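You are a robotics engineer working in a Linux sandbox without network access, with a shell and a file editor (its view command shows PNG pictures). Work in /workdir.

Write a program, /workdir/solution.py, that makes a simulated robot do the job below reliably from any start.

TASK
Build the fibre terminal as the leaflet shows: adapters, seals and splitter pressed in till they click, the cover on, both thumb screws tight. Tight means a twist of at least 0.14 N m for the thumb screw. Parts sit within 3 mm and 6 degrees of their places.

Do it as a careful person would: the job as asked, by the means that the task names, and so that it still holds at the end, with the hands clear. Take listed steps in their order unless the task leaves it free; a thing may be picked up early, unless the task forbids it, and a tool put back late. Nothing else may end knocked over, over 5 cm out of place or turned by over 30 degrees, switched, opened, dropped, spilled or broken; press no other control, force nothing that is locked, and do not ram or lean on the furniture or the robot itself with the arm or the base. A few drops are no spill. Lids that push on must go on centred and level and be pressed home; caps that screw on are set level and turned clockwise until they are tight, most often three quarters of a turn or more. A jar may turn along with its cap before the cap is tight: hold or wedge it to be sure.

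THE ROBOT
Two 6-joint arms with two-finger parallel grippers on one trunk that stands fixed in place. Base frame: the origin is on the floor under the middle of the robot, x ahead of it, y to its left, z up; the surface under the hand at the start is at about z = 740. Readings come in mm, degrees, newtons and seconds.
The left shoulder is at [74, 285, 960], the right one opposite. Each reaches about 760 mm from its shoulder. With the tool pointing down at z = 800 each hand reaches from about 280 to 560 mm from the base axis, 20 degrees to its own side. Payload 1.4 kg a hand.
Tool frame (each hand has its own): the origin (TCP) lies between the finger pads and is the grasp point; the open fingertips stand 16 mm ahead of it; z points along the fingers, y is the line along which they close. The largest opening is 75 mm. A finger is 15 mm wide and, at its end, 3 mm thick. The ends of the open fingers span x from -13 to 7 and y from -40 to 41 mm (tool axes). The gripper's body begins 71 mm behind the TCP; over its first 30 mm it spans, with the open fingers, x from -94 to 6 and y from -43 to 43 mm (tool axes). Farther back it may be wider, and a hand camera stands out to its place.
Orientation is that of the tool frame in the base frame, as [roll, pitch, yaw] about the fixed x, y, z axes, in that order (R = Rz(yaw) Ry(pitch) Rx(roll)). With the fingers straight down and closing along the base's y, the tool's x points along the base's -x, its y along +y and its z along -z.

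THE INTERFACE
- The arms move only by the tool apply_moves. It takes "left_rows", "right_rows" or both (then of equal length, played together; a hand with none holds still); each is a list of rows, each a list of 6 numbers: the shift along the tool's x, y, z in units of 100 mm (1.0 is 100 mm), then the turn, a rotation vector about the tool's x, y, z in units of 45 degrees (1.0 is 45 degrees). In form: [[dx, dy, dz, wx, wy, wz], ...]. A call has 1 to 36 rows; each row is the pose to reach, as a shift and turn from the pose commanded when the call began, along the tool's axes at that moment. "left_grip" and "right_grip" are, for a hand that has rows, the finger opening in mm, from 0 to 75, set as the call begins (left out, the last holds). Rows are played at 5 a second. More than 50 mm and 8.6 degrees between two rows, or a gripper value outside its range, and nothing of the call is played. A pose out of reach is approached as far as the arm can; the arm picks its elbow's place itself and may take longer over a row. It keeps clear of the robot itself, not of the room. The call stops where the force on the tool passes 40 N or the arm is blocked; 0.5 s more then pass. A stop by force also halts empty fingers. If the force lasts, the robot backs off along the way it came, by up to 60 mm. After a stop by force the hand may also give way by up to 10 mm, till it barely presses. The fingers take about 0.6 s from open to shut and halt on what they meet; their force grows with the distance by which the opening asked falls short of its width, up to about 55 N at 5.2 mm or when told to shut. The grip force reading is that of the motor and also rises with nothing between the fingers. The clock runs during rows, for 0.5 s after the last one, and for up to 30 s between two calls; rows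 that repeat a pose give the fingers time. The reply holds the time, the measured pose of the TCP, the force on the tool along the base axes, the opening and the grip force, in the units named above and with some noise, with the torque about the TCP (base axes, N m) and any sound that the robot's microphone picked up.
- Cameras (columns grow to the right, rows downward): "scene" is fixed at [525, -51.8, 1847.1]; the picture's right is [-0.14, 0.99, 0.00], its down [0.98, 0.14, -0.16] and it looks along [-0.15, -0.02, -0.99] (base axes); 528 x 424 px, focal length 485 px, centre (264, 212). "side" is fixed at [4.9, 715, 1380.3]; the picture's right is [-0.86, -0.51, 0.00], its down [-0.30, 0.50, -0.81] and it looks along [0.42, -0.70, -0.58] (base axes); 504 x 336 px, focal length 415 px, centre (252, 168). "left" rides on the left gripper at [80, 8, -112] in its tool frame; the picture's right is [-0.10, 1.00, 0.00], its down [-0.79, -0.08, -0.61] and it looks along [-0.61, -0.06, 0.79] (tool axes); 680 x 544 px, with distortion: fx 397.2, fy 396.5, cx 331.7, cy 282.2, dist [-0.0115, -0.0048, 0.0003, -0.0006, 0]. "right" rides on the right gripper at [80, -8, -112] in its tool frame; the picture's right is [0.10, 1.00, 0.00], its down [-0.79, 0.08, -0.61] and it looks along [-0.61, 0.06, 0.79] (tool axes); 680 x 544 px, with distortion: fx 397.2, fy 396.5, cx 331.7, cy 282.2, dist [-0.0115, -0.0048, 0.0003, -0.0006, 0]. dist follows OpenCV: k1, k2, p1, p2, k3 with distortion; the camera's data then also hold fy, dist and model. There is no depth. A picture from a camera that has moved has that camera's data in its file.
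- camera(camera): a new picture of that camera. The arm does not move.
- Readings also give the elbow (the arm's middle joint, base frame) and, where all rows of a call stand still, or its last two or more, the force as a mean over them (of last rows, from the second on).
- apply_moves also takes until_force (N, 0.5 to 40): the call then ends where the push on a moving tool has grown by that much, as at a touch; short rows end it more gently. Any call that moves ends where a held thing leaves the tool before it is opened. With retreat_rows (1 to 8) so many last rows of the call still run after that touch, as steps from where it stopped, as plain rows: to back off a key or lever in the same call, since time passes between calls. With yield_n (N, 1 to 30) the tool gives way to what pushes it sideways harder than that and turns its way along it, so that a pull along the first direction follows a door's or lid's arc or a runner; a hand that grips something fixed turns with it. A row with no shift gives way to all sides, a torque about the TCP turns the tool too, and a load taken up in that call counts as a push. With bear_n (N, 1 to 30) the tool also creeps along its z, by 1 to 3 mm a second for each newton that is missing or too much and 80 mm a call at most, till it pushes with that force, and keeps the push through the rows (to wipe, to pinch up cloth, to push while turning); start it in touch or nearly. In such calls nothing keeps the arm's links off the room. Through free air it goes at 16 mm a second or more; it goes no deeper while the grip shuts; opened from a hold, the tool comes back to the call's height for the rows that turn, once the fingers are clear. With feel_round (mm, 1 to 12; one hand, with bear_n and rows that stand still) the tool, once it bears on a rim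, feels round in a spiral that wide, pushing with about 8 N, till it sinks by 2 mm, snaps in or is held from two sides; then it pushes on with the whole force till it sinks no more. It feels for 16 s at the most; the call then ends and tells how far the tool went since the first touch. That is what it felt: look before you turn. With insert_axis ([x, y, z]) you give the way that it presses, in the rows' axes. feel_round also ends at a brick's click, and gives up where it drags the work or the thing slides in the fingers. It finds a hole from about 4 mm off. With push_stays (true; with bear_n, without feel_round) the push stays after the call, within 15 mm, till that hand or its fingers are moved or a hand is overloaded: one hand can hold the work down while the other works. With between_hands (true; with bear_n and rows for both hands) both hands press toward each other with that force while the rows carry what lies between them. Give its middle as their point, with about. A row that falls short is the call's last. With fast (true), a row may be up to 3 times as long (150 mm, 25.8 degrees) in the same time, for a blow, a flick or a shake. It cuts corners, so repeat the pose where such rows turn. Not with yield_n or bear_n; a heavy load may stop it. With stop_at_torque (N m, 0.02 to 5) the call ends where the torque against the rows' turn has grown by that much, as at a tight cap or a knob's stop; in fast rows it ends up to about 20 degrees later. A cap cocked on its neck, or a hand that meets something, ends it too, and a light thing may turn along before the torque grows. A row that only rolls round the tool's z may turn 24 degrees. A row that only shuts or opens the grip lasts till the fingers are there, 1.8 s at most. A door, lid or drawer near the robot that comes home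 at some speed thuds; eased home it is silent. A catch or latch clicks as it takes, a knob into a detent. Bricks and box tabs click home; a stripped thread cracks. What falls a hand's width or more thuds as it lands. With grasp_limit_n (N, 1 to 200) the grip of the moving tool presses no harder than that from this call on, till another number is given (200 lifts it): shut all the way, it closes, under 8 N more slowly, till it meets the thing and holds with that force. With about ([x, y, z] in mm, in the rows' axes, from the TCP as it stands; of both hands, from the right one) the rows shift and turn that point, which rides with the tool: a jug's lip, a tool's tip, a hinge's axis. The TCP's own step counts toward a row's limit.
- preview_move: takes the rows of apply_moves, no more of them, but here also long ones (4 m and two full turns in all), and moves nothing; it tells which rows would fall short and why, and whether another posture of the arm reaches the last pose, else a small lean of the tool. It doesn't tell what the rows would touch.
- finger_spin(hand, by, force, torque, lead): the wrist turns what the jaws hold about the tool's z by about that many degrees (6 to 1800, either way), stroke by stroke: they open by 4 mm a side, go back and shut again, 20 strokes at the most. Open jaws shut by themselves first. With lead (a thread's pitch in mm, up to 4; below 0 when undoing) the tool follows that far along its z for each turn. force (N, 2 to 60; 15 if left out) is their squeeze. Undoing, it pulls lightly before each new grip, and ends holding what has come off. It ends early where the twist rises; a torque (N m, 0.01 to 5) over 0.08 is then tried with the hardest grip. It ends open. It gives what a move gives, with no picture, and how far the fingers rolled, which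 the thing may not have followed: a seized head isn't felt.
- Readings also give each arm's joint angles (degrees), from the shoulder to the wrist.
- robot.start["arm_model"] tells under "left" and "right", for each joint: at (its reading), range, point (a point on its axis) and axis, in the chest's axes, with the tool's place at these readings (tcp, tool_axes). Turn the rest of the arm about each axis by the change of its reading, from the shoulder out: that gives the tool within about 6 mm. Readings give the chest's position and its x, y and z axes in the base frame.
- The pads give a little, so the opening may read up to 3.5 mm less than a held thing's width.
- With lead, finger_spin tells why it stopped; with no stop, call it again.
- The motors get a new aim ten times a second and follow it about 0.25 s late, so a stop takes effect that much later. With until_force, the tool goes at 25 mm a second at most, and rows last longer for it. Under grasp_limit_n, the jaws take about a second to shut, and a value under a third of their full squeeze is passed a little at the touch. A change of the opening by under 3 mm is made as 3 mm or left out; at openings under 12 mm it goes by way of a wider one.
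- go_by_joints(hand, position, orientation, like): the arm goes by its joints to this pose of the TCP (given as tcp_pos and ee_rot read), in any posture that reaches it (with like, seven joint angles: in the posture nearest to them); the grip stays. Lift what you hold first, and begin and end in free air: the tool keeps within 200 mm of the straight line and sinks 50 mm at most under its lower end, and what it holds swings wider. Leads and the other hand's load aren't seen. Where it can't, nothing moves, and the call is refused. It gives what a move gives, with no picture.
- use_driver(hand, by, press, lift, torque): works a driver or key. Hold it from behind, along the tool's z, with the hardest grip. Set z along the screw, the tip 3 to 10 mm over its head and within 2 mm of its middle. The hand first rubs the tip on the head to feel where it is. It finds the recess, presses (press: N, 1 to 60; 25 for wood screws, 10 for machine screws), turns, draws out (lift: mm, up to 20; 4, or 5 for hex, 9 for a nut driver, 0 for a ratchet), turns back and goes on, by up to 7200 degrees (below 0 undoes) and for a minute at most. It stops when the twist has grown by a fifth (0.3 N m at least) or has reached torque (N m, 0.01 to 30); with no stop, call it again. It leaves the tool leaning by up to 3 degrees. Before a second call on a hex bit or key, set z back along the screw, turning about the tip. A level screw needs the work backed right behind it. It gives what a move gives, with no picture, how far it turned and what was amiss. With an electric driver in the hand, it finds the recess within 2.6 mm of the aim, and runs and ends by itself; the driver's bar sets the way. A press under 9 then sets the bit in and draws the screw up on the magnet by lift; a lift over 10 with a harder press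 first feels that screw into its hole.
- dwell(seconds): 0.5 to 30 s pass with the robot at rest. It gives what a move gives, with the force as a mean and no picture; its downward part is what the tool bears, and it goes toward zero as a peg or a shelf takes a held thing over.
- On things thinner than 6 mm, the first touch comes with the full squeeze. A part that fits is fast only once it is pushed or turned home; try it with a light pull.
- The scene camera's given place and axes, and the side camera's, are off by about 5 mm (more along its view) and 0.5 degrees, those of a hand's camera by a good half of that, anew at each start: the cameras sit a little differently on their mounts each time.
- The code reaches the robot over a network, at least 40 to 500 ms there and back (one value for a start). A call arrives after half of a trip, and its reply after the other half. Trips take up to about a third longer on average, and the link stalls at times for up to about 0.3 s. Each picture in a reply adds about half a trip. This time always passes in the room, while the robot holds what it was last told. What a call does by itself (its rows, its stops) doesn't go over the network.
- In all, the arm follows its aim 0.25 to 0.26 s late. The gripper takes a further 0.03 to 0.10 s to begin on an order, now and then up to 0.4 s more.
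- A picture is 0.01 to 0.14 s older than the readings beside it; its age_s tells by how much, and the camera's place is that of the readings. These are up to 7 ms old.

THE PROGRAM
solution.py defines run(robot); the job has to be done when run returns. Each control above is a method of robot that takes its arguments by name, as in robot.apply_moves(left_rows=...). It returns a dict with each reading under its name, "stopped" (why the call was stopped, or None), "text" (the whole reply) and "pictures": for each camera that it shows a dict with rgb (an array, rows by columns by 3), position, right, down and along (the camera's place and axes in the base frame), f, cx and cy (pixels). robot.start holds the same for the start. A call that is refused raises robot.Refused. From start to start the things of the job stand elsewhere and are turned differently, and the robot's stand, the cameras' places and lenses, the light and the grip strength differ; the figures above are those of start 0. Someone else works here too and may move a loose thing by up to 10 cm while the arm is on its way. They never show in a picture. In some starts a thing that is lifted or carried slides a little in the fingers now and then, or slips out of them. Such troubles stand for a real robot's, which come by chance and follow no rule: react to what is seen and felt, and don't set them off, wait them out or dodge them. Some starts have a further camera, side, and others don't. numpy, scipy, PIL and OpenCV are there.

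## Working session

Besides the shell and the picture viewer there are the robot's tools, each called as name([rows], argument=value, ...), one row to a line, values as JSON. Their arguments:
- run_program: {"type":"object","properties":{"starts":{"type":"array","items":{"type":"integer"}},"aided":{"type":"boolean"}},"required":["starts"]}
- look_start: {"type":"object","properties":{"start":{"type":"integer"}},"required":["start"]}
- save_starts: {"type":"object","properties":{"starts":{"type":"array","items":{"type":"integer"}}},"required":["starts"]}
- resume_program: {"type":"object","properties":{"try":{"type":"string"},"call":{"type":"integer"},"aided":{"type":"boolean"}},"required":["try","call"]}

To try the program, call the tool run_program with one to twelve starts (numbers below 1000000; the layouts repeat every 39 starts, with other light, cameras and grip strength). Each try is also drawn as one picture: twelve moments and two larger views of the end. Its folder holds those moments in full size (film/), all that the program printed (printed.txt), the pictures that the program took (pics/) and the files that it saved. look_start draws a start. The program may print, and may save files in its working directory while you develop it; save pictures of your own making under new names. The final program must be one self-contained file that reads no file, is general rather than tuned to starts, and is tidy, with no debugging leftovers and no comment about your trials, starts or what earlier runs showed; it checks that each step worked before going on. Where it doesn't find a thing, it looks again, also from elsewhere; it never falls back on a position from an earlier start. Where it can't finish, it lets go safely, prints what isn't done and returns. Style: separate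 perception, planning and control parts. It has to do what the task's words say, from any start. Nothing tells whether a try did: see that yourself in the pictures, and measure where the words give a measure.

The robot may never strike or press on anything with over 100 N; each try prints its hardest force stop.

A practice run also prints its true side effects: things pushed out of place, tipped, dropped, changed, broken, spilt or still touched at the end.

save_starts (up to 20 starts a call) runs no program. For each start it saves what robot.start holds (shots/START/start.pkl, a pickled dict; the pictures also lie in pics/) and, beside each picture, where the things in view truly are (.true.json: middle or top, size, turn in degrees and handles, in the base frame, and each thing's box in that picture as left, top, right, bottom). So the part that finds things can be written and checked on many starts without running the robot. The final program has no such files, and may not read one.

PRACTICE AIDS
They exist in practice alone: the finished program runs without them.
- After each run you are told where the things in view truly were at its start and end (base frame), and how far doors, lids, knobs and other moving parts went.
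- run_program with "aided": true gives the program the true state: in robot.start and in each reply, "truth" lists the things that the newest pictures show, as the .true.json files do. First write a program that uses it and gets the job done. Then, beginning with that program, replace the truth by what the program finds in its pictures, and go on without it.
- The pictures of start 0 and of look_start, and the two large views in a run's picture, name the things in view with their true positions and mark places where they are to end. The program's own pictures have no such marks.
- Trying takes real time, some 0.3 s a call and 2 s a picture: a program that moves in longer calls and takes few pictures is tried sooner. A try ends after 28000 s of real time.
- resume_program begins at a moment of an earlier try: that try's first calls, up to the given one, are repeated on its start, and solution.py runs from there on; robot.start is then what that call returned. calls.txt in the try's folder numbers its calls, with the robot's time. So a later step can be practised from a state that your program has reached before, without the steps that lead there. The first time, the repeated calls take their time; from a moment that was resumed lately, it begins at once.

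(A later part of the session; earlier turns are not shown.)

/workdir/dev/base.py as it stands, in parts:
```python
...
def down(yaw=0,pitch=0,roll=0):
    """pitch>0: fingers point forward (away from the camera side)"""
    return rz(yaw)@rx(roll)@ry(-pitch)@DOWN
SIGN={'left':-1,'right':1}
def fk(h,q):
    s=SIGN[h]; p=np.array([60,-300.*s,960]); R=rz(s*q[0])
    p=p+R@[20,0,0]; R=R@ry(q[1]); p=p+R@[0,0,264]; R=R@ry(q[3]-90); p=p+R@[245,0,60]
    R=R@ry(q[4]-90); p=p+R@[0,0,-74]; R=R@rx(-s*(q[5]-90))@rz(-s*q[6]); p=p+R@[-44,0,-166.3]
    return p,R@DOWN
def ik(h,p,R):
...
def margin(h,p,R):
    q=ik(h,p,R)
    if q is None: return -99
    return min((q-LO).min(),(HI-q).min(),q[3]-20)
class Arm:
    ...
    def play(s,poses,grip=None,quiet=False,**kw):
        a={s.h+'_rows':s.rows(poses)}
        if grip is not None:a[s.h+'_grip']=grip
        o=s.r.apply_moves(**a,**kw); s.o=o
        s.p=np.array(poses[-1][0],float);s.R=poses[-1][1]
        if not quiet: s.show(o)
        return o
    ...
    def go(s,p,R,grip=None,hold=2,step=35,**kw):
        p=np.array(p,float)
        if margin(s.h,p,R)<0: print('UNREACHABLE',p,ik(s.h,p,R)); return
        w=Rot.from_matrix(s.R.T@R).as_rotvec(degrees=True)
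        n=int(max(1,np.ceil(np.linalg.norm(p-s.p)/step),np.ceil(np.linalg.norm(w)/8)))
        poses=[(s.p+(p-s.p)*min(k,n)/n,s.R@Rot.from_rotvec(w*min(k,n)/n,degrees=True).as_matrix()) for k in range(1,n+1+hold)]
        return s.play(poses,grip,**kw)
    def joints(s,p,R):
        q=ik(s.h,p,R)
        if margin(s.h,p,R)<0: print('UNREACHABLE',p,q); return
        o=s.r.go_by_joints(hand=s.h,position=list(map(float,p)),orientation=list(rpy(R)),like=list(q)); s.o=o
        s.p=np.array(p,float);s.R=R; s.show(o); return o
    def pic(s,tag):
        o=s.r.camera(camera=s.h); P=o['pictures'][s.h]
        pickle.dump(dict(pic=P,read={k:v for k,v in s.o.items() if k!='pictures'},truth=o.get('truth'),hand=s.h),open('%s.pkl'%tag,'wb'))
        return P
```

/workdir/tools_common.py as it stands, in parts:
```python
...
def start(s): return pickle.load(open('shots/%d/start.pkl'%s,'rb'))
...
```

View /workdir/tmp/a.png

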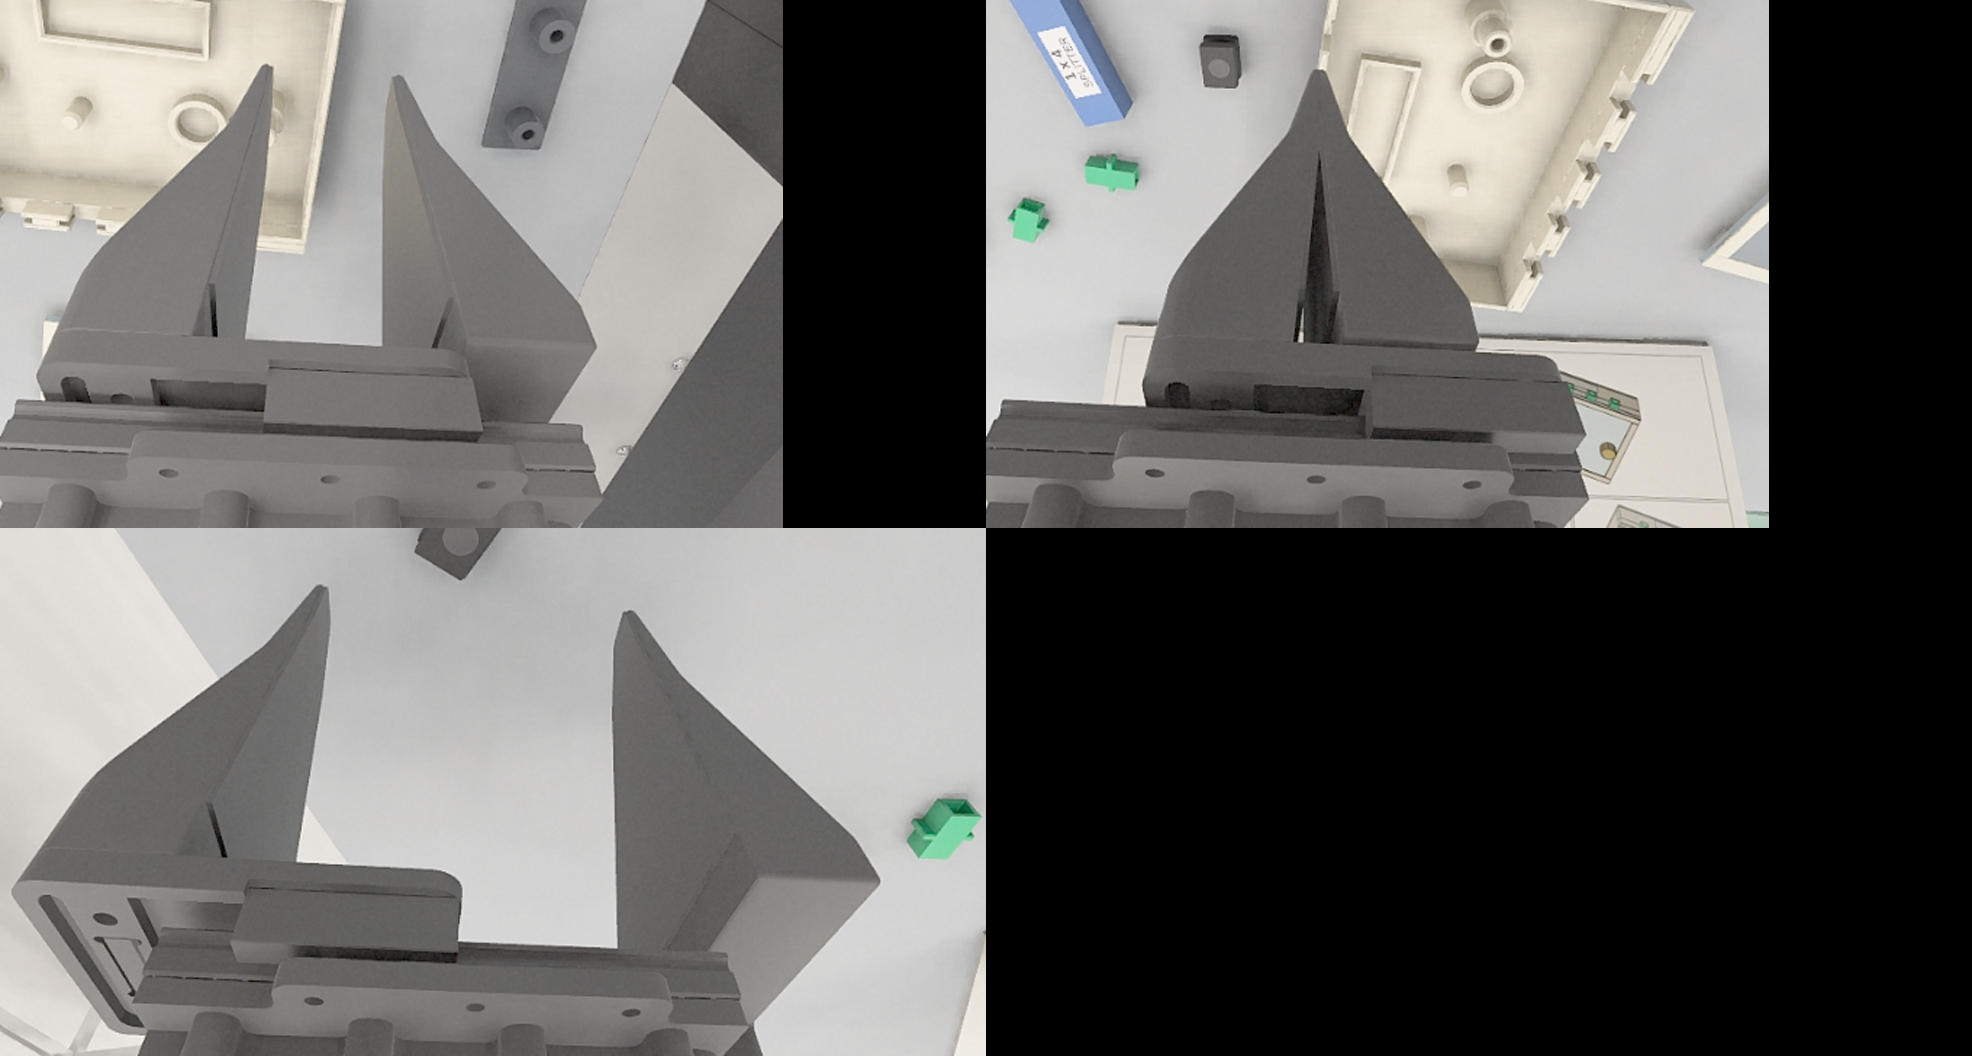

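```bash
cd /workdir; cat > solution.py <<'E'
import sys; sys.path.insert(0,'/workdir/dev')
from base import *
def azim(h,p): return np.degrees(np.arctan2(p[1]+300*SIGN[h],p[0]-60))
def good(h,p,R):
    q=ik(h,p,R)
    return q is not None and margin(h,p,R)>4 and 35<q[3]<140
def run(robot):
    A={h:Arm(robot,h,None) for h in ('left','right')}
    rng=np.random.default_rng(int(abs(robot.start['right_tcp_pos'][1])*10))
    home={'left':[330,400,930],'right':[330,-400,930]}
    for h in A: A[h].joints(home[h],down(0))
    P=robot.camera(camera='scene');pickle.dump(dict(pic=P['pictures']['scene'],truth=P['truth']),open('scene.pkl','wb'))
    c=np.array([t for t in P['truth'] if t['name']=='terminal case'][0]['centre'])
    for h,a in A.items():
        for w in (75,50,27,13,0):
            a.go(a.p,a.R,grip=w,hold=5,quiet=True); a.pic('fing_%s_%d'%(h,w))
        a.go(a.p,a.R,grip=50,quiet=True)
        k=0
        for it in range(3000):
            p=c+[rng.uniform(-100,70),rng.uniform(-90,90),rng.uniform(65,130)]
            R=down(azim(h,p)+rng.uniform(-100,100),rng.choice([0,0,rng.uniform(-25,30)]),rng.choice([0,0,0,rng.uniform(-15,15)]))
            if not good(h,p,R): continue
            cam=p+R@[80,0,-112];d=c-cam;d/=np.linalg.norm(d)
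            if d@R@[-0.5,0,0.86]<0.93 or (p+R@[-94,0,-71])[0]>c[0]+130: continue
            if k==0: a.joints(p+[0,0,0],R)
            else:
                q0=ik(h,a.p,a.R);q1=ik(h,p,R);n=int(max(np.abs(q1-q0).max()/5,np.linalg.norm(p-a.p)/25))+1
                if n>32: continue
                poses=[fk(h,q0+(q1-q0)*min(i/n,1)) for i in range(1,n+3)]
                if min(x[0][2] for x in poses)<815: continue
                o=a.play(poses)
                if any('out of reach' in kk for kk in o): print(o['text']); a.joints(p,R)
            a.pic('case_%s_%d'%(h,k));k+=1
            if k==16: break
        a.joints(home[h],down(0))
E
```

```text
(no output)
```

run_program(starts=[12,18,1,33,19,30], aided=true)

```text
start 12: the program ran to its end; ended at 158 s after 91 calls; force stops 0; side effects: none; picture: runs/009_start12/film.png
truly, at the start (base frame, mm): terminal case middle [425.0, 37.0, 758.0], turned -95.0 degrees; slack spool middle [566.0, -94.0, 749.0], turned 178.0 degrees; desiccant capsule middle [453.0, -148.0, 749.0], turned -147.0 degrees; splice deck middle [301.0, 242.0, 746.0], turned -90.0 degrees; terminal cover middle [476.0, 303.0, 757.0], turned 0.0 degrees; flanged adapter middle [492.0, -355.0, 745.0], turned 98.0 degrees; flanged adapter middle [252.0, -175.0, 745.0], turned -89.0 degrees; flanged adapter middle [300.0, -251.0, 745.0], turned 66.0 degrees; flanged adapter middle [355.0, -128.0, 745.0], turned -98.0 degrees; cable seal middle [340.0, -341.0, 746.0], turned -86.0 degrees; cable seal middle [371.0, -197.0, 746.0], turned -87.0 degrees; splitter cassette middle [423.0, -367.0, 748.0], turned 165.0 degrees; thumb screw middle [279.0, 102.0, 750.0], turned -55.0 degrees; thumb screw middle [240.0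, 222.0, 750.0], turned -20.0 degrees; screw holder middle [280.0, 10.0, 749.0], turned -90.0 degrees
truly, at the end (base frame, mm): terminal case middle [425.0, 37.0, 758.0], turned -95.0 degrees; slack spool middle [566.0, -94.0, 749.0], turned 178.0 degrees; desiccant capsule middle [453.0, -148.0, 749.0], turned -147.0 degrees; splice deck middle [301.0, 242.0, 746.0], turned -90.0 degrees; terminal cover middle [476.0, 303.0, 757.0], turned 0.0 degrees; flanged adapter middle [492.0, -355.0, 745.0], turned 98.0 degrees; flanged adapter middle [252.0, -175.0, 745.0], turned -89.0 degrees; flanged adapter middle [300.0, -251.0, 745.0], turned 66.0 degrees; flanged adapter middle [355.0, -128.0, 745.0], turned -98.0 degrees; cable seal middle [340.0, -341.0, 746.0], turned -86.0 degrees; cable seal middle [371.0, -197.0, 746.0], turned -87.0 degrees; splitter cassette middle [423.0, -367.0, 748.0], turned 165.0 degrees; thumb screw middle [279.0, 102.0, 750.0], turned -55.0 degrees; thumb screw middle [240.0, 222.0, 750.0], turned -20.0 degrees; screw holder middle [280.0, 10.0, 749.0], turned -90.0 degrees
 0.0  
r 96.1 cmd [353.2  53.  841.4] err [-2.6  4.4  0.8] [ 0.6 -0.2  0.4] q [51.4, 60.5, 0.0, 44.8, 74.1, 89.8, -5.9] F [-6.9, -7.0, -0.7] w 50.4 0.1  
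r 100.7 cmd [432.9   8.9 870.2] err [-0.8  0.3 -1.1] [-0.1  0.2  0.3] q [34.8, 58.5, 0.0, 42.7, 79.1, 90.0, 71.5] F [-1.2, -1.3, -0.2] w 50.4 0.1  
r 105.5 cmd [403.2 -47.5 866.5] err [ 0.2 -1.3 -2.4] [-0.2  0.5 -0.3] q [37.1, 49.3, 0.0, 60.9, 70.3, 89.9, -9.3] F [2.3, 2.3, 0.1] w 50.4 0.1  
r 109.6 cmd [413.8  29.5 827.8] err [ 0.7 -0.9  3.8] [ 0.1 -0.  -0.5] q [47.9, 56.9, 0.0, 54.1, 68.8, 89.9, -76.3] F [-0.3, -1.1, 0.1] w 50.4 0.1  
r 114.4 cmd [376.9 -40.5 860.6] err [-1.3  1.1 -2.1] [-0.2  0.5  0.3] q [40.1, 22.6, 0.0, 106.6, 26.3, 93.3, 7.4] F [1.3, 1.6, -1.0] w 50.4 0.0  
r 118.2 cmd [352.   16.8 843.8] err [-0.9 -0.4  1.6] [ 0.2 -0.4  0.6] q [35.2, 50.9, 0.0, 68.2, 68.8, 71.5, 65.5] F [-2.7, -2.1, -0.3] w 50.4 0.0  
r 121.0 cmd [383.4  -1.1 875.8] err [-0.1 -1.  -2.8] [-0.   0.3 -0.3] q [39.3, 50.6, 0.0, 56.4, 73.2, 89.8, 35.2] F [0.0, -0.6, -0.6] w 50.4 0.0  
r 124.4 cmd [435.7 -24.4 835.4] err [0.1 1.7 1.8] [ 0.3  0.1 -0.1] q [38.6, 62.6, 0.0, 42.1, 74.5, 93.1, -11.5] F [-1.9, -0.6, -0.1] w 50.4 0.1  
r 128.2 cmd [362.8  73.3 839.3] err [ 1.9 -2.2 -0.1] [-0.2 -0.   0. ] q [46.2, 60.4, 0.0, 45.9, 71.7, 88.0, 44.9] F [-1.5, -1.4, -0.5] w 50.4 0.1  
r 131.2 cmd [328.5  21.5 837. ] err [-0.3 -0.8 -2.2] [-0.2  0.5 -0.3] q [49.0, 48.7, 0.0, 68.7, 63.1, 89.7, 9.4] F [2.1, 1.3, -0.4] w 50.4 0.0  
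r 135.2 cmd [376.1  -9.8 880.8] err [-0.2  1.3 -2.4] [-0.1  0.2  0.6] q [37.1, 41.1, 0.0, 71.9, 67.2, 89.9, 71.9] F [0.5, 1.3, 0.4] w 50.4 0.1  
r 139.8 cmd [351.8  46.2 873.2] err [0.8 0.3 1.8] [ 0.  -0.3 -0.2] q [50.2, 58.3, 0.0, 41.6, 79.8, 90.2, -3.2] F [-1.9, -2.6, -0.8] w 50.4 0.1  
r 143.6 cmd [382.2   1.3 848. ] err [-1.6 -0.5 -2.3] [-0.6  0.3 -0.2] q [47.4, 46.7, 0.0, 69.3, 63.5, 88.1, -60.0] F [-6.8, -4.7, 0.0] w 50.4 0.0  
r 147.9 cmd [374.    8.6 824.5] err [-1.   0.8  2. ] [ 0.4 -0.2  0.3] q [43.3, 53.9, 0.0, 60.8, 64.8, 89.9, 13.1] F [-1.4, -1.5, 0.7] w 50.4 0.1  
r 151.9 cmd [338.7  19.8 845. ] err [-1.  -0.  -2.3] [-0.3  0.2  0.3] q [43.3, 41.2, 0.0, 80.0, 59.1, 90.0, 74.5] F [1.9, 0.8, -0.5] w 50.4 0.1  
r 155.7 cmd [373.7 -36.6 838.4] err [-1.3  0.3  1.6] [ 0.  0. -0.] q [38.4, 45.1, 0.0, 73.8, 61.0, 90.0, 17.4] F [-1.1, -0.9, 0.7] w 50.4 0.1  
r 157.5 cmd [ 330. -400.  930.] err [ 1.9 -1.3 -0.8] [-0.5  0.  -0.2] q [-17.5, 13.9, 0.0, 100.6, 65.3, 90.5, -17.3] F [1.0, -0.3, -0.8] w 50.4 0.2

start 18: the program ran to its end; ended at 161 s after 91 calls; force stops 0; side effects: none; picture: runs/009_start18/film.png
truly, at the start (base frame, mm): terminal case middle [429.0, -33.0, 758.0], turned -91.0 degrees; slack spool middle [393.0, -191.0, 749.0], turned -84.0 degrees; desiccant capsule middle [333.0, -343.0, 749.0], turned 85.0 degrees; splice deck middle [289.0, 241.0, 746.0], turned -87.0 degrees; terminal cover middle [443.0, 231.0, 757.0], turned -85.0 degrees; flanged adapter middle [457.0, -438.0, 745.0], turned -145.0 degrees; flanged adapter middle [495.0, -295.0, 745.0], turned 130.0 degrees; flanged adapter middle [321.0, -441.0, 745.0], turned -115.0 degrees; flanged adapter middle [247.0, -291.0, 745.0], turned 109.0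 degrees; cable seal middle [547.0, -62.0, 746.0], turned -118.0 degrees; cable seal middle [252.0, -232.0, 746.0], turned 143.0 degrees; splitter cassette middle [497.0, -207.0, 748.0], turned 61.0 degrees; thumb screw middle [319.0, -164.0, 754.0], turned 164.0 degrees; thumb screw middle [255.0, 48.0, 750.0], turned 141.0 degrees; screw holder middle [309.0, -145.0, 749.0], turned -110.0 degrees; leaflet middle [735.0, -63.0, 873.0], turned -79.0 degrees
truly, at the end (base frame, mm): terminal case middle [429.0, -33.0, 758.0], turned -91.0 degrees; slack spool middle [393.0, -191.0, 749.0], turned -84.0 degrees; desiccant capsule middle [333.0, -343.0, 749.0], turned 85.0 degrees; splice deck middle [289.0, 241.0, 746.0], turned -87.0 degrees; terminal cover middle [443.0, 231.0, 757.0], turned -85.0 degrees; flanged adapter middle [457.0, -438.0, 745.0], turned -145.0 degrees; flanged adapter middle [495.0, -295.0, 745.0], turned 130.0 degrees; flanged adapter middle [321.0, -441.0, 745.0], turned -115.0 degrees; flanged adapter middle [247.0, -291.0, 745.0], turned 109.0 degrees; cable seal middle [547.0, -62.0, 746.0], turned -118.0 degrees; cable seal middle [252.0, -232.0, 746.0], turned 143.0 degrees; splitter cassette middle [497.0, -207.0, 748.0], turned 61.0 degrees; thumb screw middle [319.0, -164.0, 754.0], turned 164.0 degrees; thumb screw middle [255.0, 48.0, 750.0], turned 141.0 degrees; screw holder middle [309.0, -145.0, 749.0], turned -110.0 degrees; blue test plug middle [337.0, 682.0, 745.0], turned -180.0 degrees
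93.2 cmd [346.6 -55.3 878.7] err [-1.2  3.3  1. ] [ 0.8 -0.3  0.5] q [36.7, 33.0, 0.0, 84.8, 61.5, 89.6, 38.1] F [-6.1, -4.3, -0.9] w 50.0 0.0  
r 97.3 cmd [345.7 -97.3 881. ] err [ 0.4 -1.  -2.2] [-0.2  0.3 -0.2] q [38.5, 29.1, 0.0, 91.2, 60.1, 90.0, -27.7] F [3.0, 1.7, 0.0] w 50.0 0.1  
r 101.2 cmd [481.6 -97.6 863.2] err [0.  1.8 2.6] [ 0.4 -0.1 -0.1] q [36.0, 49.2, 0.0, 64.2, 67.5, 104.1, -85.0] F [-1.8, -1.2, -0.5] w 50.0 0.1  
r 103.6 cmd [ 443.6 -106.7  872.1] err [ 0.   1.6 -1.4] [-0.4  0.2  0.5] q [32.3, 43.3, 0.0, 69.9, 67.2, 90.3, -63.1] F [3.9, 3.0, -0.7] w 50.0 0.2  
r 109.9 cmd [458.6 -61.4 845. ] err [-1.7  1.1  2.4] [ 0.1 -0.3  0.5] q [26.4, 53.6, 0.0, 56.7, 69.4, 90.0, 60.0] F [-6.5, -2.7, -1.1] w 50.0 0.0  
r 114.3 cmd [376.2 -50.7 828.5] err [ 1.4 -0.7 -2. ] [-0.4  0.2 -0.4] q [33.5, 48.7, 0.0, 72.0, 62.9, 75.6, -12.4] F [1.0, 0.1, 0.5] w 50.0 0.0  
r 117.1 cmd [373.5 -11.7 845.8] err [-0.7 -0.3 -2.9] [-0.1  0.4 -0.2] q [47.4, 44.5, 0.0, 74.2, 59.6, 92.0, -43.1] F [1.5, 0.9, 1.0] w 50.0 0.0  
r 119.9 cmd [459.4 -13.2 840.6] err [-1.6  0.6  1.9] [ 0.3 -0.4 -0.2] q [40.6, 61.6, 0.0, 42.8, 75.1, 90.0, -66.5] F [-3.3, -2.0, -0.6] w 50.0 0.2  
r 126.4 cmd [ 376.9 -109.3  886.1] err [-1.1  0.3 -1.6] [-0.1  0.1  0.5] q [16.8, 36.8, 0.0, 84.6, 69.2, 70.7, 61.1] F [4.8, 2.0, 2.1] w 50.0 0.1  
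r 130.6 cmd [438.4 -24.9 838.9] err [2.9 1.1 2.2] [ 0.4 -0.  -0.4] q [34.2, 67.1, 0.0, 32.5, 80.4, 84.0, -4.0] F [-3.5, -3.4, -1.0] w 50.0 0.0  
r 135.6 cmd [457.9   6.2 855.4] err [-1.5  2.1  0.4] [0.1 0.3 0.3] q [31.6, 63.5, 0.0, 36.8, 80.4, 86.1, 82.2] F [-2.4, -0.5, 0.1] w 50.0 0.0  
r 138.3 cmd [370.3 -26.6 833.5] err [-0.9 -0.6 -2. ] [-0.1  0.7 -0.4] q [36.5, 50.0, 0.0, 68.0, 72.5, 92.5, 74.5] F [3.1, 1.1, -0.4] w 50.0 0.1  
r 146.0 cmd [476.1 -33.6 840.6] err [ 0.4 -0.3  2.5] [ 0.  -0.2 -0.1] q [37.7, 59.7, 0.0, 46.3, 73.8, 90.2, -79.0] F [-11.4, -9.6, -1.3] w 50.0 0.1  
r 150.2 cmd [ 335.1 -111.8  850.8] err [-0.   0.8 -1.4] [-0.5 -0.1  0.4] q [28.2, 20.3, 0.0, 111.3, 39.8, 70.3, -28.5] F [1.7, 1.5, 0.2] w 50.0 0.1  
r 154.5 cmd [429.8 -34.8 875.1] err [ 1.  -0.3  2.2] [ 0.6 -0.3  0.1] q [36.9, 59.5, 0.0, 39.0, 81.3, 94.9, 4.0] F [6.4, 4.9, 1.7] w 50.0 0.0  
r 159.3 cmd [404.4  49.  856.5] err [ 1.1 -2.  -4.3] [-0.4  0.1  0.2] q [40.1, 57.0, 0.0, 49.3, 74.1, 90.3, 85.1] F [-1.8, -1.8, -1.0] w 50.0 0.1  
r 161.1 cmd [ 330. -400.  930.] err [ 2.5 -1.9 -1.5] [-0.4  0.1 -0.1] q [-17.6, 14.2, 0.0, 100.4, 65.4, 90.4, -17.5] F [4.7, -1.4, 1.1] w 50.0 0.0

start 1: the program ran to its end; ended at 180 s after 91 calls; force stops 0; side effects: none; picture: runs/009_start1/film.png
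truly, at the start (base frame, mm): terminal case middle [454.0, -74.0, 758.0], turned -88.0 degrees; slack spool middle [399.0, -366.0, 749.0], turned 135.0 degrees; desiccant capsule middle [323.0, -431.0, 749.0], turned -50.0 degrees; splice deck middle [362.0, 172.0, 746.0], turned 43.0 degrees; terminal cover middle [549.0, 207.0, 757.0], turned -102.0 degrees; flanged adapter middle [440.0, -283.0, 745.0], turned 54.0 degrees; flanged adapter middle [504.0, -331.0, 745.0], turned -126.0 degrees; flanged adapter middle [606.0, -321.0, 745.0], turned -39.0 degrees; flanged adapter middle [522.0, -402.0, 745.0], turned 74.0 degrees; cable seal middle [387.0, -203.0, 746.0], turned -16.0 degrees; cable seal middle [344.0, -156.0, 746.0], turned 16.0 degrees; splitter cassette middle [583.0, -228.0, 748.0], turned 61.0 degrees; thumb screw middle [362.0, -271.0, 750.0], turned -122.0 degrees; thumb screw middle [618.0, -134.0, 750.0], turned 90.0 degrees; screw holder middle [330.0, -40.0, 749.0], turned -90.0 degrees
truly, at the end (base frame, mm): terminal case middle [454.0, -74.0, 758.0], turned -88.0 degrees; slack spool middle [399.0, -366.0, 749.0], turned 135.0 degrees; desiccant capsule middle [323.0, -431.0, 749.0], turned -50.0 degrees; splice deck middle [362.0, 172.0, 746.0], turned 43.0 degrees; terminal cover middle [549.0, 207.0, 757.0], turned -102.0 degrees; flanged adapter middle [440.0, -283.0, 745.0], turned 54.0 degrees; flanged adapter middle [504.0, -331.0, 745.0], turned -126.0 degrees; flanged adapter middle [606.0, -321.0, 745.0], turned -39.0 degrees; flanged adapter middle [522.0, -402.0, 745.0], turned 74.0 degrees; cable seal middle [387.0, -203.0, 746.0], turned -16.0 degrees; cable seal middle [344.0, -156.0, 746.0], turned 16.0 degrees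; splitter cassette middle [583.0, -228.0, 748.0], turned 61.0 degrees; thumb screw middle [362.0, -271.0, 750.0], turned -122.0 degrees; thumb screw middle [618.0, -134.0, 750.0], turned 90.0 degrees; screw holder middle [330.0, -40.0, 749.0], turned -90.0 degrees
  874.9] err [-1.2  4.5  1.6] [ 0.5 -0.5  0.3] q [32.7, 35.9, 0.0, 80.9, 62.6, 89.8, -75.8] F [-8.3, -4.7, -1.4] w 49.7 0.1  
r 118.2 cmd [437.4 -73.  830.4] err [-1.4 -0.3 -2.5] [-0.1  0.6  0.4] q [31.8, 35.5, 0.0, 92.9, 33.4, 97.7, 22.3] F [-4.3, -2.6, -0.3] w 49.7 0.1  
r 124.2 cmd [ 472.6 -111.4  831.5] err [-0.   0.7  1.2] [ 0.  -0.4 -0.1] q [31.0, 39.2, 0.0, 86.8, 44.0, 92.5, -76.5] F [-1.6, -0.9, -0.1] w 49.7 0.1  
r 131.2 cmd [384.2 -78.4 886.4] err [-2.  -0.4 -3.4] [-0.5  0.5  0.2] q [29.9, 36.2, 0.0, 79.1, 65.4, 90.2, 45.5] F [-0.4, -0.3, -0.5] w 49.7 0.0  
r 134.5 cmd [452.1 -65.2 861.3] err [-0.8  0.4  1.5] [ 0.2 -0.4 -0.3] q [28.6, 57.0, 0.0, 46.7, 75.7, 90.0, 26.2] F [-3.5, -1.3, -0.3] w 49.7 0.0  
r 140.6 cmd [452.9 -71.6 859.5] err [-0.2 -1.6 -2.5] [-0.2  0.1 -0.4] q [35.5, 46.7, 0.0, 67.0, 66.4, 90.0, -78.7] F [2.3, 1.8, 0.0] w 49.7 0.0  
r 143.4 cmd [ 475.1 -150.   871.1] err [-1.2  1.4 -2.9] [0.2 0.6 0.1] q [32.0, 45.4, 0.0, 71.7, 66.6, 107.5, -79.4] F [0.3, 0.8, 0.5] w 49.7 0.0  
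r 146.1 cmd [ 468.3 -159.5  834.1] err [-0.6  0.1 -2.2] [-0.4  0.1  0.3] q [24.8, 43.5, 0.0, 78.6, 58.2, 90.4, -75.9] F [3.2, 1.5, -0.9] w 49.7 0.1  
r 149.8 cmd [ 375.  -138.2  885.2] err [ 1.  -0.5 -2.7] [ 0.   0.2 -0. ] q [32.0, 32.8, 0.0, 85.5, 65.7, 92.4, -32.8] F [2.4, 0.5, 0.3] w 49.7 0.0  
r 152.6 cmd [379.9 -89.  835.3] err [ 1.8 -0.7  2.4] [-0.  -0.6 -0.4] q [38.4, 36.1, 0.0, 89.9, 53.5, 90.4, -50.4] F [0.4, 1.1, 1.2] w 49.7 0.0  
r 158.7 cmd [450.  -77.3 824.5] err [-0.3  1.8  2.7] [ 0.2 -0.3  0.5] q [26.5, 56.5, 0.0, 56.2, 70.8, 92.7, 53.3] F [-2.5, -1.5, 0.4] w 49.7 0.1  
r 163.2 cmd [ 448.  -137.5  838.9] err [-1.2  0.6 -3. ] [-0.3  0.4 -0. ] q [23.8, 49.1, 0.0, 67.7, 63.7, 90.1, -8.9] F [1.0, 1.1, -0.1] w 49.7 0.0  
r 166.0 cmd [ 441.1 -138.7  862.2] err [ 0.1 -0.2 -1.5] [-0.2  0.3 -0.2] q [24.0, 35.9, 0.0, 83.6, 52.3, 85.3, -28.8] F [1.5, 1.6, 0.8] w 49.7 0.0  
r 168.3 cmd [ 412.9 -156.2  881.8] err [-0.4  0.9 -2.2] [0.1 0.2 0.4] q [23.2, 27.9, 0.0, 91.8, 51.8, 86.6, -20.7] F [1.7, 1.5, -0.2] w 49.7 0.0  
r 170.8 cmd [ 440.1 -138.5  864.5] err [-0.1 -0.5 -1.1] [-0.2  0.3  0.1] q [22.1, 27.6, 0.0, 96.8, 38.2, 81.4, -25.1] F [2.0, 1.6, -0.6] w 49.7 0.0  
r 177.4 cmd [391.5 -62.  856.9] err [ 0.5 -0.8  0.6] [ 0.3 -0.3 -0.2] q [29.3, 34.2, 0.0, 88.3, 57.2, 89.9, 85.8] F [-1.1, -0.9, -0.5] w 49.7 0.1  
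r 179.7 cmd [ 330. -400.  930.] err [ 1.2 -1.6 -1.8] [-0.2 -0.1 -0.1] q [-17.7, 13.8, 0.0, 100.9, 65.2, 90.2, -17.7] F [-3.2, 2.1, -1.4] w 49.7 0.1

start 33: the program ran to its end; ended at 157 s after 91 calls; force stops 0; side effects: none; picture: runs/009_start33/film.png
truly, at the start (base frame, mm): terminal case middle [475.0, -26.0, 758.0], turned -173.0 degrees; slack spool middle [290.0, -502.0, 749.0], turned -109.0 degrees; desiccant capsule middle [367.0, -213.0, 749.0], turned 97.0 degrees; splice deck middle [305.0, 115.0, 746.0], turned -88.0 degrees; terminal cover middle [479.0, 260.0, 757.0], turned 122.0 degrees; flanged adapter middle [576.0, -360.0, 745.0], turned -115.0 degrees; flanged adapter middle [396.0, -318.0, 745.0], turned 33.0 degrees; flanged adapter middle [376.0, -461.0, 745.0], turned -167.0 degrees; flanged adapter middle [309.0, -239.0, 745.0], turned 77.0 degrees; cable seal middle [431.0, -170.0, 746.0], turned 176.0 degrees; cable seal middle [628.0, -277.0, 746.0], turned 63.0 degrees; splitter cassette middle [255.0, -258.0, 748.0], turned -84.0 degrees; thumb screw middle [446.0, -282.0, 750.0], turned -150.0 degrees; thumb screw middle [353.0, -366.0, 750.0], turned -92.0 degrees; screw holder middle [280.0, -90.0, 749.0], turned -90.0 degrees; leaflet middle [719.0, -26.0, 873.0], turned -88.0 degrees
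truly, at the end (base frame, mm): terminal case middle [475.0, -26.0, 758.0], turned -173.0 degrees; slack spool middle [290.0, -502.0, 749.0], turned -109.0 degrees; desiccant capsule middle [367.0, -213.0, 749.0], turned 97.0 degrees; splice deck middle [305.0, 115.0, 746.0], turned -88.0 degrees; terminal cover middle [479.0, 260.0, 757.0], turned 122.0 degrees; flanged adapter middle [576.0, -360.0, 745.0], turned -115.0 degrees; flanged adapter middle [396.0, -318.0, 745.0], turned 33.0 degrees; flanged adapter middle [376.0, -461.0, 745.0], turned -167.0 degrees; flanged adapter middle [309.0, -239.0, 745.0], turned 77.0 degrees; cable seal middle [431.0, -170.0, 746.0], turned 176.0 degrees; cable seal middle [628.0, -277.0, 746.0], turned 63.0 degrees; splitter cassette middle [255.0, -258.0, 748.0], turned -84.0 degrees; thumb screw middle [446.0, -282.0, 750.0], turned -150.0 degrees; thumb screw middle [353.0, -366.0, 750.0], turned -92.0 degrees; blue test plug middle [337.0, 632.0, 745.0], turned -180.0 degrees; red test plug middle [265.0, 632.0, 745.0], turned -180.0 degrees
32.3 -45.9 827.8] err [-1.5  5.5  1.5] [ 0.7 -0.8  0.2] q [40.2, 48.6, 0.0, 70.0, 60.3, 90.0, -69.5] F [-6.0, -3.2, -0.1] w 50.0 0.0  
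r 102.3 cmd [387.9 -17.2 869.4] err [-0.5  1.   0.8] [ 0.1 -0.2  0.6] q [38.3, 49.2, 0.0, 59.4, 71.1, 90.0, 26.1] F [-4.8, -4.6, -2.9] w 50.0 0.0  
r 106.7 cmd [471.8 -83.  871.7] err [-0.9  1.5  1.5] [ 0.4 -0.2 -0.3] q [32.2, 55.7, 0.0, 46.9, 77.0, 89.9, -50.8] F [0.0, 0.3, 0.5] w 50.0 0.0  
r 111.0 cmd [ 452.6 -114.7  885.2] err [-0.7  0.2 -2.9] [-0.1  0.5  0.4] q [23.5, 51.0, 0.0, 53.6, 75.9, 90.0, 18.5] F [-9.1, -4.0, -1.9] w 50.0 0.2  
r 114.2 cmd [388.   46.4 883.6] err [ 0.3 -1.4  1.4] [ 0.3 -0.3  0.2] q [41.5, 55.7, 0.0, 44.3, 79.5, 89.9, 67.1] F [-0.5, -0.8, 0.4] w 50.0 0.1  
r 121.0 cmd [ 513.6 -112.7  836.3] err [-0.7 -0.2  0.8] [-0.   0.  -0.1] q [27.4, 60.8, 0.0, 45.6, 73.6, 90.0, -71.3] F [-4.0, -1.2, -0.1] w 50.0 0.0  
r 124.7 cmd [428.5 -26.1 856. ] err [-0.4 -1.7 -3.1] [-0.4  0.3  0.2] q [37.3, 30.4, 0.0, 97.1, 24.7, 90.1, -8.3] F [1.8, 1.3, -0.8] w 50.0 0.1  
r 128.5 cmd [435.9 -15.9 875.5] err [ 8.3  5.5 -1. ] [ 1.9 -1.7 -0.3] q [40.5, 61.1, 0.0, 36.1, 80.2, 89.7, -42.9] F [-7.1, -7.4, -3.2] w 50.0 0.1  
r 131.1 cmd [479.9 -91.4 851.6] err [-1.9 -0.2 -2.6] [-0.8  0.2 -0.1] q [26.2, 47.3, 0.0, 66.4, 62.2, 75.1, -73.1] F [2.9, 1.8, -0.4] w 50.0 0.0  
r 137.2 cmd [441.1 -79.5 883.5] err [-1.   1.2  0.2] [0.2 0.  0.4] q [25.8, 47.5, 0.0, 59.6, 72.8, 89.8, 50.3] F [-1.2, -1.2, -1.0] w 50.0 0.0  
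r 142.8 cmd [410.2 -82.1 873.2] err [ 0.1 -2.2 -0.9] [-0.3  0.5 -0.3] q [36.7, 40.2, 0.0, 74.9, 65.5, 90.0, -54.7] F [-0.4, -0.4, -0.6] w 50.0 0.1  
r 147.3 cmd [451.  -78.3 840. ] err [0.1 1.7 2.2] [ 0.2 -0.3  0.5] q [27.3, 55.5, 0.0, 54.4, 69.8, 90.0, 25.1] F [-5.5, -3.7, -0.4] w 50.0 0.1  
r 149.3 cmd [405.8  -5.2 844.9] err [-1.  -0.5 -2.1] [ 0.   0.1 -0.4] q [39.8, 58.7, 0.0, 48.2, 73.2, 89.9, 6.7] F [-1.1, -0.8, -0.2] w 50.0 0.1  
r 151.7 cmd [380.6 -94.  879.4] err [-1.   0.8 -1.9] [-0.3  0.3 -0.2] q [32.5, 40.9, 0.0, 73.2, 69.9, 89.8, 3.1] F [3.0, 2.3, 0.2] w 50.0 0.0  
r 153.8 cmd [ 461.1 -114.3  870.1] err [-1.2  2.2  2.1] [ 0.2 -0.5 -0. ] q [25.7, 53.2, 0.0, 51.8, 74.5, 90.0, -5.5] F [-3.5, -2.3, -1.0] w 50.0 0.1  
r 155.8 cmd [447.5 -81.4 881. ] err [-0.3 -0.5  0.1] [-0.   0.1 -0.4] q [31.4, 53.9, 0.0, 48.6, 77.6, 89.9, -21.4] F [-2.6, -0.9, -0.6] w 50.0 0.2  
r 157.3 cmd [ 330. -400.  930.] err [ 1.1 -2.4  0.6] [-0.5  0.3  0.7] q [-17.6, 13.9, 0.0, 100.3, 65.9, 90.6, -18.3] F [7.2, -1.8, 1.0] w 50.0 0.2

start 19: the program ran to its end; ended at 152 s after 91 calls; force stops 0; side effects: none; picture: runs/009_start19/film.png
truly, at the start (base frame, mm): terminal case middle [477.0, 53.0, 758.0], turned -174.0 degrees; slack spool middle [374.0, -473.0, 749.0], turned 153.0 degrees; desiccant capsule middle [458.0, -348.0, 749.0], turned -45.0 degrees; splice deck middle [310.0, 321.0, 746.0], turned -69.0 degrees; terminal cover middle [540.0, 281.0, 757.0], turned 10.0 degrees; flanged adapter middle [419.0, -92.0, 745.0], turned 107.0 degrees; flanged adapter middle [279.0, -148.0, 745.0], turned 75.0 degrees; flanged adapter middle [280.0, -264.0, 745.0], turned -97.0 degrees; flanged adapter middle [470.0, -201.0, 745.0], turned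 -96.0 degrees; cable seal middle [338.0, -151.0, 746.0], turned -34.0 degrees; cable seal middle [516.0, -318.0, 746.0], turned 111.0 degrees; splitter cassette middle [354.0, -349.0, 748.0], turned -69.0 degrees; thumb screw middle [538.0, -175.0, 750.0], turned -120.0 degrees; thumb screw middle [418.0, -256.0, 750.0], turned -132.0 degrees; screw holder middle [280.0, -40.0, 749.0], turned -90.0 degrees; leaflet middle [709.0, -44.0, 873.0], turned -91.0 degrees
truly, at the end (base frame, mm): terminal case middle [477.0, 53.0, 758.0], turned -174.0 degrees; slack spool middle [374.0, -473.0, 749.0], turned 153.0 degrees; desiccant capsule middle [458.0, -348.0, 749.0], turned -45.0 degrees; splice deck middle [310.0, 321.0, 746.0], turned -69.0 degrees; terminal cover middle [540.0, 281.0, 757.0], turned 10.0 degrees; flanged adapter middle [419.0, -92.0, 745.0], turned 107.0 degrees; flanged adapter middle [279.0, -148.0, 745.0], turned 75.0 degrees; flanged adapter middle [280.0, -264.0, 745.0], turned -97.0 degrees; flanged adapter middle [470.0, -201.0, 745.0], turned -96.0 degrees; cable seal middle [338.0, -151.0, 746.0], turned -34.0 degrees; cable seal middle [516.0, -318.0, 746.0], turned 111.0 degrees; splitter cassette middle [354.0, -349.0, 748.0], turned -69.0 degrees; thumb screw middle [538.0, -175.0, 750.0], turned -120.0 degrees; thumb screw middle [418.0, -256.0, 750.0], turned -132.0 degrees; blue test plug middle [337.0, 682.0, 745.0], turned -180.0 degrees; red test plug middle [265.0, 682.0, 745.0], turned -180.0 degrees
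 0.0  
r 79.3 cmd [436.8   4.1 827.9] err [-1.2  4.2  2.4] [ 0.4 -0.3  0.4] q [43.5, 53.6, 0.0, 60.2, 65.8, 87.0, -93.0] F [-9.6, -6.7, -0.3] w 49.6 0.0  
r 84.8 cmd [398.7  49.7 884.4] err [-0.6 -1.3 -2.8] [-0.2  0.3  0.1] q [45.5, 53.6, 0.0, 48.1, 68.1, 93.0, 16.1] F [-0.9, -1.6, -0.9] w 49.6 0.0  
r 87.0 cmd [402.   87.2 835.7] err [-0.7  0.4  0.7] [-0.2 -0.3  0.2] q [42.7, 66.2, 0.0, 36.1, 69.7, 81.4, 41.7] F [0.2, 0.2, -0.7] w 49.6 0.0  
r 91.5 cmd [397.6  14.2 835.3] err [-0.7 -0.3 -2.8] [-0.2  0.3 -0.5] q [46.7, 57.6, 0.0, 52.8, 70.0, 89.9, -42.9] F [3.8, 2.5, -0.5] w 49.6 0.1  
r 94.6 cmd [456.4  27.7 825.7] err [-1.   1.   1.6] [ 0.3 -0.3 -0.4] q [44.6, 64.1, 0.0, 41.3, 74.1, 90.0, -91.3] F [-3.4, -2.7, -0.5] w 49.6 0.1  
r 101.9 cmd [380.9  69.9 845.9] err [0.7 0.8 2.3] [ 0.2 -0.3  0.3] q [44.5, 63.8, 0.0, 37.2, 78.6, 90.0, 61.5] F [-2.6, -3.0, -0.5] w 49.6 0.1  
r 105.0 cmd [435.7  27.3 831.7] err [-1.3  0.  -2.3] [-0.3  0.3 -0.1] q [37.2, 60.1, 0.0, 48.5, 62.2, 81.9, 14.7] F [3.8, 3.1, 0.1] w 49.6 0.0  
r 108.5 cmd [410.1   5.  841.6] err [-1.4  0.9 -3.6] [-0.1  0.4  0.4] q [36.0, 51.8, 0.0, 62.2, 66.3, 89.8, 73.3] F [-0.8, -0.7, -1.0] w 49.6 0.0  
r 113.8 cmd [410.6  17.2 827.6] err [ 1.  -0.1  2.1] [-0.  -0.3 -0.4] q [43.5, 55.7, 0.0, 56.2, 62.2, 87.4, -26.4] F [0.8, 0.5, 1.0] w 49.6 0.0  
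r 117.2 cmd [445.3  73.7 861.5] err [ 0.7 -0.3  1.4] [-0.  -0.   0.2] q [46.1, 58.4, 0.0, 44.3, 59.0, 104.1, 30.3] F [-1.9, -2.5, -0.7] w 49.6 0.2  
r 122.5 cmd [433.  -13.  823.7] err [-0.5 -0.1 -2.7] [-0.5  0.1 -0.2] q [40.9, 53.4, 0.0, 62.5, 62.6, 85.2, -69.7] F [1.1, 1.2, -0.9] w 49.6 0.1  
r 129.4 cmd [403.3  52.  870.4] err [0.1 0.9 2. ] [ 0.6 -0.2  0.3] q [40.8, 61.4, 0.0, 36.3, 81.7, 89.7, 71.0] F [-3.3, -3.0, -0.9] w 49.6 0.0  
r 133.5 cmd [403.7 -11.7 837.4] err [-1.1 -1.1 -3. ] [-0.1  0.5 -0.4] q [45.2, 56.0, 0.0, 56.4, 67.4, 103.6, -2.7] F [3.1, 2.6, 0.0] w 49.6 0.0  
r 137.6 cmd [389.4  61.4 875.5] err [-0.4 -0.5 -2.1] [-0.1  0.4  0.1] q [48.9, 50.9, 0.0, 54.7, 68.1, 107.6, 68.9] F [2.1, 1.4, 0.7] w 49.6 0.1  
r 144.7 cmd [428.8  45.1 849. ] err [0.2 0.3 3.2] [ 0.3 -0.4 -0.3] q [48.2, 59.2, 0.0, 45.3, 72.4, 90.7, -78.8] F [-1.8, -2.0, -0.3] w 49.6 0.1  
r 150.6 cmd [405.8  26.8 836.9] err [-2.7  0.1 -3.5] [-0.3  0.3  0.3] q [42.9, 50.7, 0.0, 64.2, 56.7, 97.6, 40.2] F [-4.8, -4.0, -0.9] w 49.6 0.0  
r 152.2 cmd [ 330. -400.  930.] err [ 1.4 -1.  -1.5] [-0.3  0.  -0. ] q [-17.6, 13.8, 0.0, 100.8, 65.3, 90.3, -17.6] F [3.6, 0.0, 0.1] w 49.6 0.2

start 30: the program ran to its end; ended at 149 s after 91 calls; force stops 0; side effects: none; picture: runs/009_start30/film.png
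truly, at the start (base frame, mm): terminal case middle [471.0, 108.0, 758.0], turned -175.0 degrees; slack spool middle [621.0, -44.0, 749.0], turned -146.0 degrees; desiccant capsule middle [541.0, -128.0, 749.0], turned -78.0 degrees; splice deck middle [383.0, 382.0, 746.0], turned -86.0 degrees; terminal cover middle [549.0, 337.0, 757.0], turned 97.0 degrees; flanged adapter middle [305.0, -301.0, 745.0], turned -176.0 degrees; flanged adapter middle [481.0, -178.0, 745.0], turned -103.0 degrees; flanged adapter middle [610.0, 108.0, 745.0], turned 80.0 degrees; flanged adapter middle [482.0, -308.0, 745.0], turned 146.0 degrees; cable seal middle [342.0, -205.0, 746.0], turned 28.0 degrees; cable seal middle [580.0, -199.0, 746.0], turned 1.0 degrees; splitter cassette middle [502.0, -51.0, 748.0], turned -82.0 degrees; thumb screw middle [335.0, 210.0, 750.0], turned -134.0 degrees; thumb screw middle [362.0, -105.0, 750.0], turned 136.0 degrees; screw holder middle [330.0, 110.0, 749.0], turned -90.0 degrees; leaflet middle [772.0, 240.0, 873.0], turned -92.0 degrees
truly, at the end (base frame, mm): terminal case middle [471.0, 108.0, 758.0], turned -175.0 degrees; slack spool middle [621.0, -44.0, 749.0], turned -146.0 degrees; desiccant capsule middle [541.0, -128.0, 749.0], turned -78.0 degrees; splice deck middle [383.0, 382.0, 746.0], turned -86.0 degrees; terminal cover middle [549.0, 337.0, 757.0], turned 97.0 degrees; flanged adapter middle [305.0, -301.0, 745.0], turned -176.0 degrees; flanged adapter middle [481.0, -178.0, 745.0], turned -103.0 degrees; flanged adapter middle [610.0, 108.0, 745.0], turned 80.0 degrees; flanged adapter middle [482.0, -308.0, 745.0], turned 146.0 degrees; cable seal middle [342.0, -205.0, 746.0], turned 28.0 degrees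; cable seal middle [580.0, -199.0, 746.0], turned 1.0 degrees; splitter cassette middle [502.0, -51.0, 748.0], turned -82.0 degrees; thumb screw middle [335.0, 210.0, 750.0], turned -134.0 degrees; thumb screw middle [362.0, -105.0, 750.0], turned 136.0 degrees; screw holder middle [330.0, 110.0, 749.0], turned -90.0 degrees
-0.8, -1.8] w 50.1 0.1  
r 87.3 cmd [374.2 125.4 857.3] err [-4.9  5.   3.2] [0.5 0.1 0.7] q [57.7, 53.5, 0.0, 54.4, 55.1, 112.7, 53.4] F [3.3, 6.8, 1.0] w 50.4 0.0  
r 89.5 cmd [407.1  59.1 859. ] err [-2.4  1.1 -5.6] [-0.4  0.2  0.2] q [44.7, 43.3, 0.0, 74.0, 47.4, 99.7, 72.6] F [1.8, 1.7, 0.9] w 50.4 0.0  
r 95.7 cmd [467.7  60.8 823.3] err [0.  0.3 2.6] [ 0.  -0.3 -0.1] q [39.9, 63.9, 0.0, 41.7, 58.9, 74.0, -45.7] F [-3.6, -2.1, -0.1] w 50.4 0.0  
r 98.3 cmd [433.3  18.  851.9] err [1.  1.  1.6] [ 0.4  0.1 -0.3] q [48.3, 65.6, 0.0, 34.6, 82.6, 98.8, -71.8] F [3.8, 3.9, 0.7] w 50.4 0.0  
r 104.7 cmd [416.6  62.  861.7] err [-2.6 -1.1 -4.7] [-0.8  0.2  0.4] q [38.9, 56.1, 0.0, 51.2, 62.9, 81.2, 49.0] F [-4.2, -1.7, -2.0] w 50.4 0.0  
r 109.1 cmd [399.1  46.  863.6] err [ 0.3 -0.6 -1.3] [ 0.1  0.3 -0.4] q [46.2, 56.5, 0.0, 47.1, 68.7, 86.7, -20.9] F [2.8, 2.2, -0.4] w 50.4 0.1  
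r 113.5 cmd [375.3  28.1 879. ] err [-2.6  0.9 -3.7] [-0.2  0.2  0.3] q [42.2, 52.9, 0.0, 51.8, 75.6, 89.9, 48.9] F [2.2, 3.1, 0.8] w 50.4 0.1  
r 119.9 cmd [419.4  37.2 852.1] err [0.1 0.1 2.2] [ 0.3 -0.1 -0.4] q [48.0, 61.3, 0.0, 40.7, 77.7, 89.9, -72.2] F [-6.3, -9.1, -0.7] w 50.4 0.0  
r 122.1 cmd [446.3  34.2 878.5] err [-2.3  2.4 -3.4] [-0.5  0.5 -0.1] q [46.2, 57.2, 0.0, 43.8, 75.2, 90.1, -88.7] F [2.2, 3.0, 0.7] w 50.4 0.1  
r 129.9 cmd [383.9  73.9 873.2] err [-1.6 -0.1  1. ] [-0.2  0.1  0.3] q [43.8, 55.0, 0.0, 48.2, 72.2, 88.1, 68.0] F [0.0, 0.4, -0.1] w 50.4 0.1  
r 132.5 cmd [379.4  39.7 840.2] err [-1.4  0.8 -2.7] [-0.7  0.2 -0.2] q [40.9, 46.1, 0.0, 73.0, 54.1, 87.0, 65.8] F [2.5, 1.5, -0.1] w 50.4 0.1  
r 135.3 cmd [398.2  79.1 859.3] err [-0.9 -1.3  2.6] [ 0.4  0.5 -0.4] q [54.3, 48.9, 0.0, 63.6, 49.8, 116.6, 31.8] F [-1.4, -1.9, 0.1] w 50.4 0.2  
r 137.7 cmd [384.   62.4 831.8] err [0.4 1.6 3.2] [ 0.2 -0.3  0.5] q [45.4, 62.9, 0.0, 41.4, 73.2, 92.3, 45.9] F [-3.2, -3.2, -0.3] w 50.4 0.0  
r 140.1 cmd [375.5  26.5 833.2] err [1.4 2.  1.7] [ 0.5 -0.1 -0.4] q [46.9, 64.9, 0.0, 38.7, 80.1, 98.6, 24.6] F [-2.9, -3.0, -0.2] w 50.4 0.0  
r 143.1 cmd [388.7  60.9 870.1] err [-0.2 -0.  -4.1] [-0.7  0.1  0.5] q [42.1, 53.5, 0.0, 53.0, 67.8, 86.8, 59.5] F [2.5, 2.6, -0.2] w 50.4 0.0  
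r 147.2 cmd [458.6  59.  828.4] err [-2.3 -0.3 -3.3] [-0.1  0.6 -0.2] q [41.9, 49.1, 0.0, 71.9, 30.9, 88.9, -1.3] F [1.9, 2.0, 0.3] w 50.4 0.1  
r 149.1 cmd [ 330. -400.  930.] err [ 1.8 -0.2 -1.5] [-0.   0.2  0.1] q [-17.5, 14.1, 0.0, 100.6, 65.5, 90.1, -17.7] F [7.6, -1.0, 1.2] w 50.4 0.2
```

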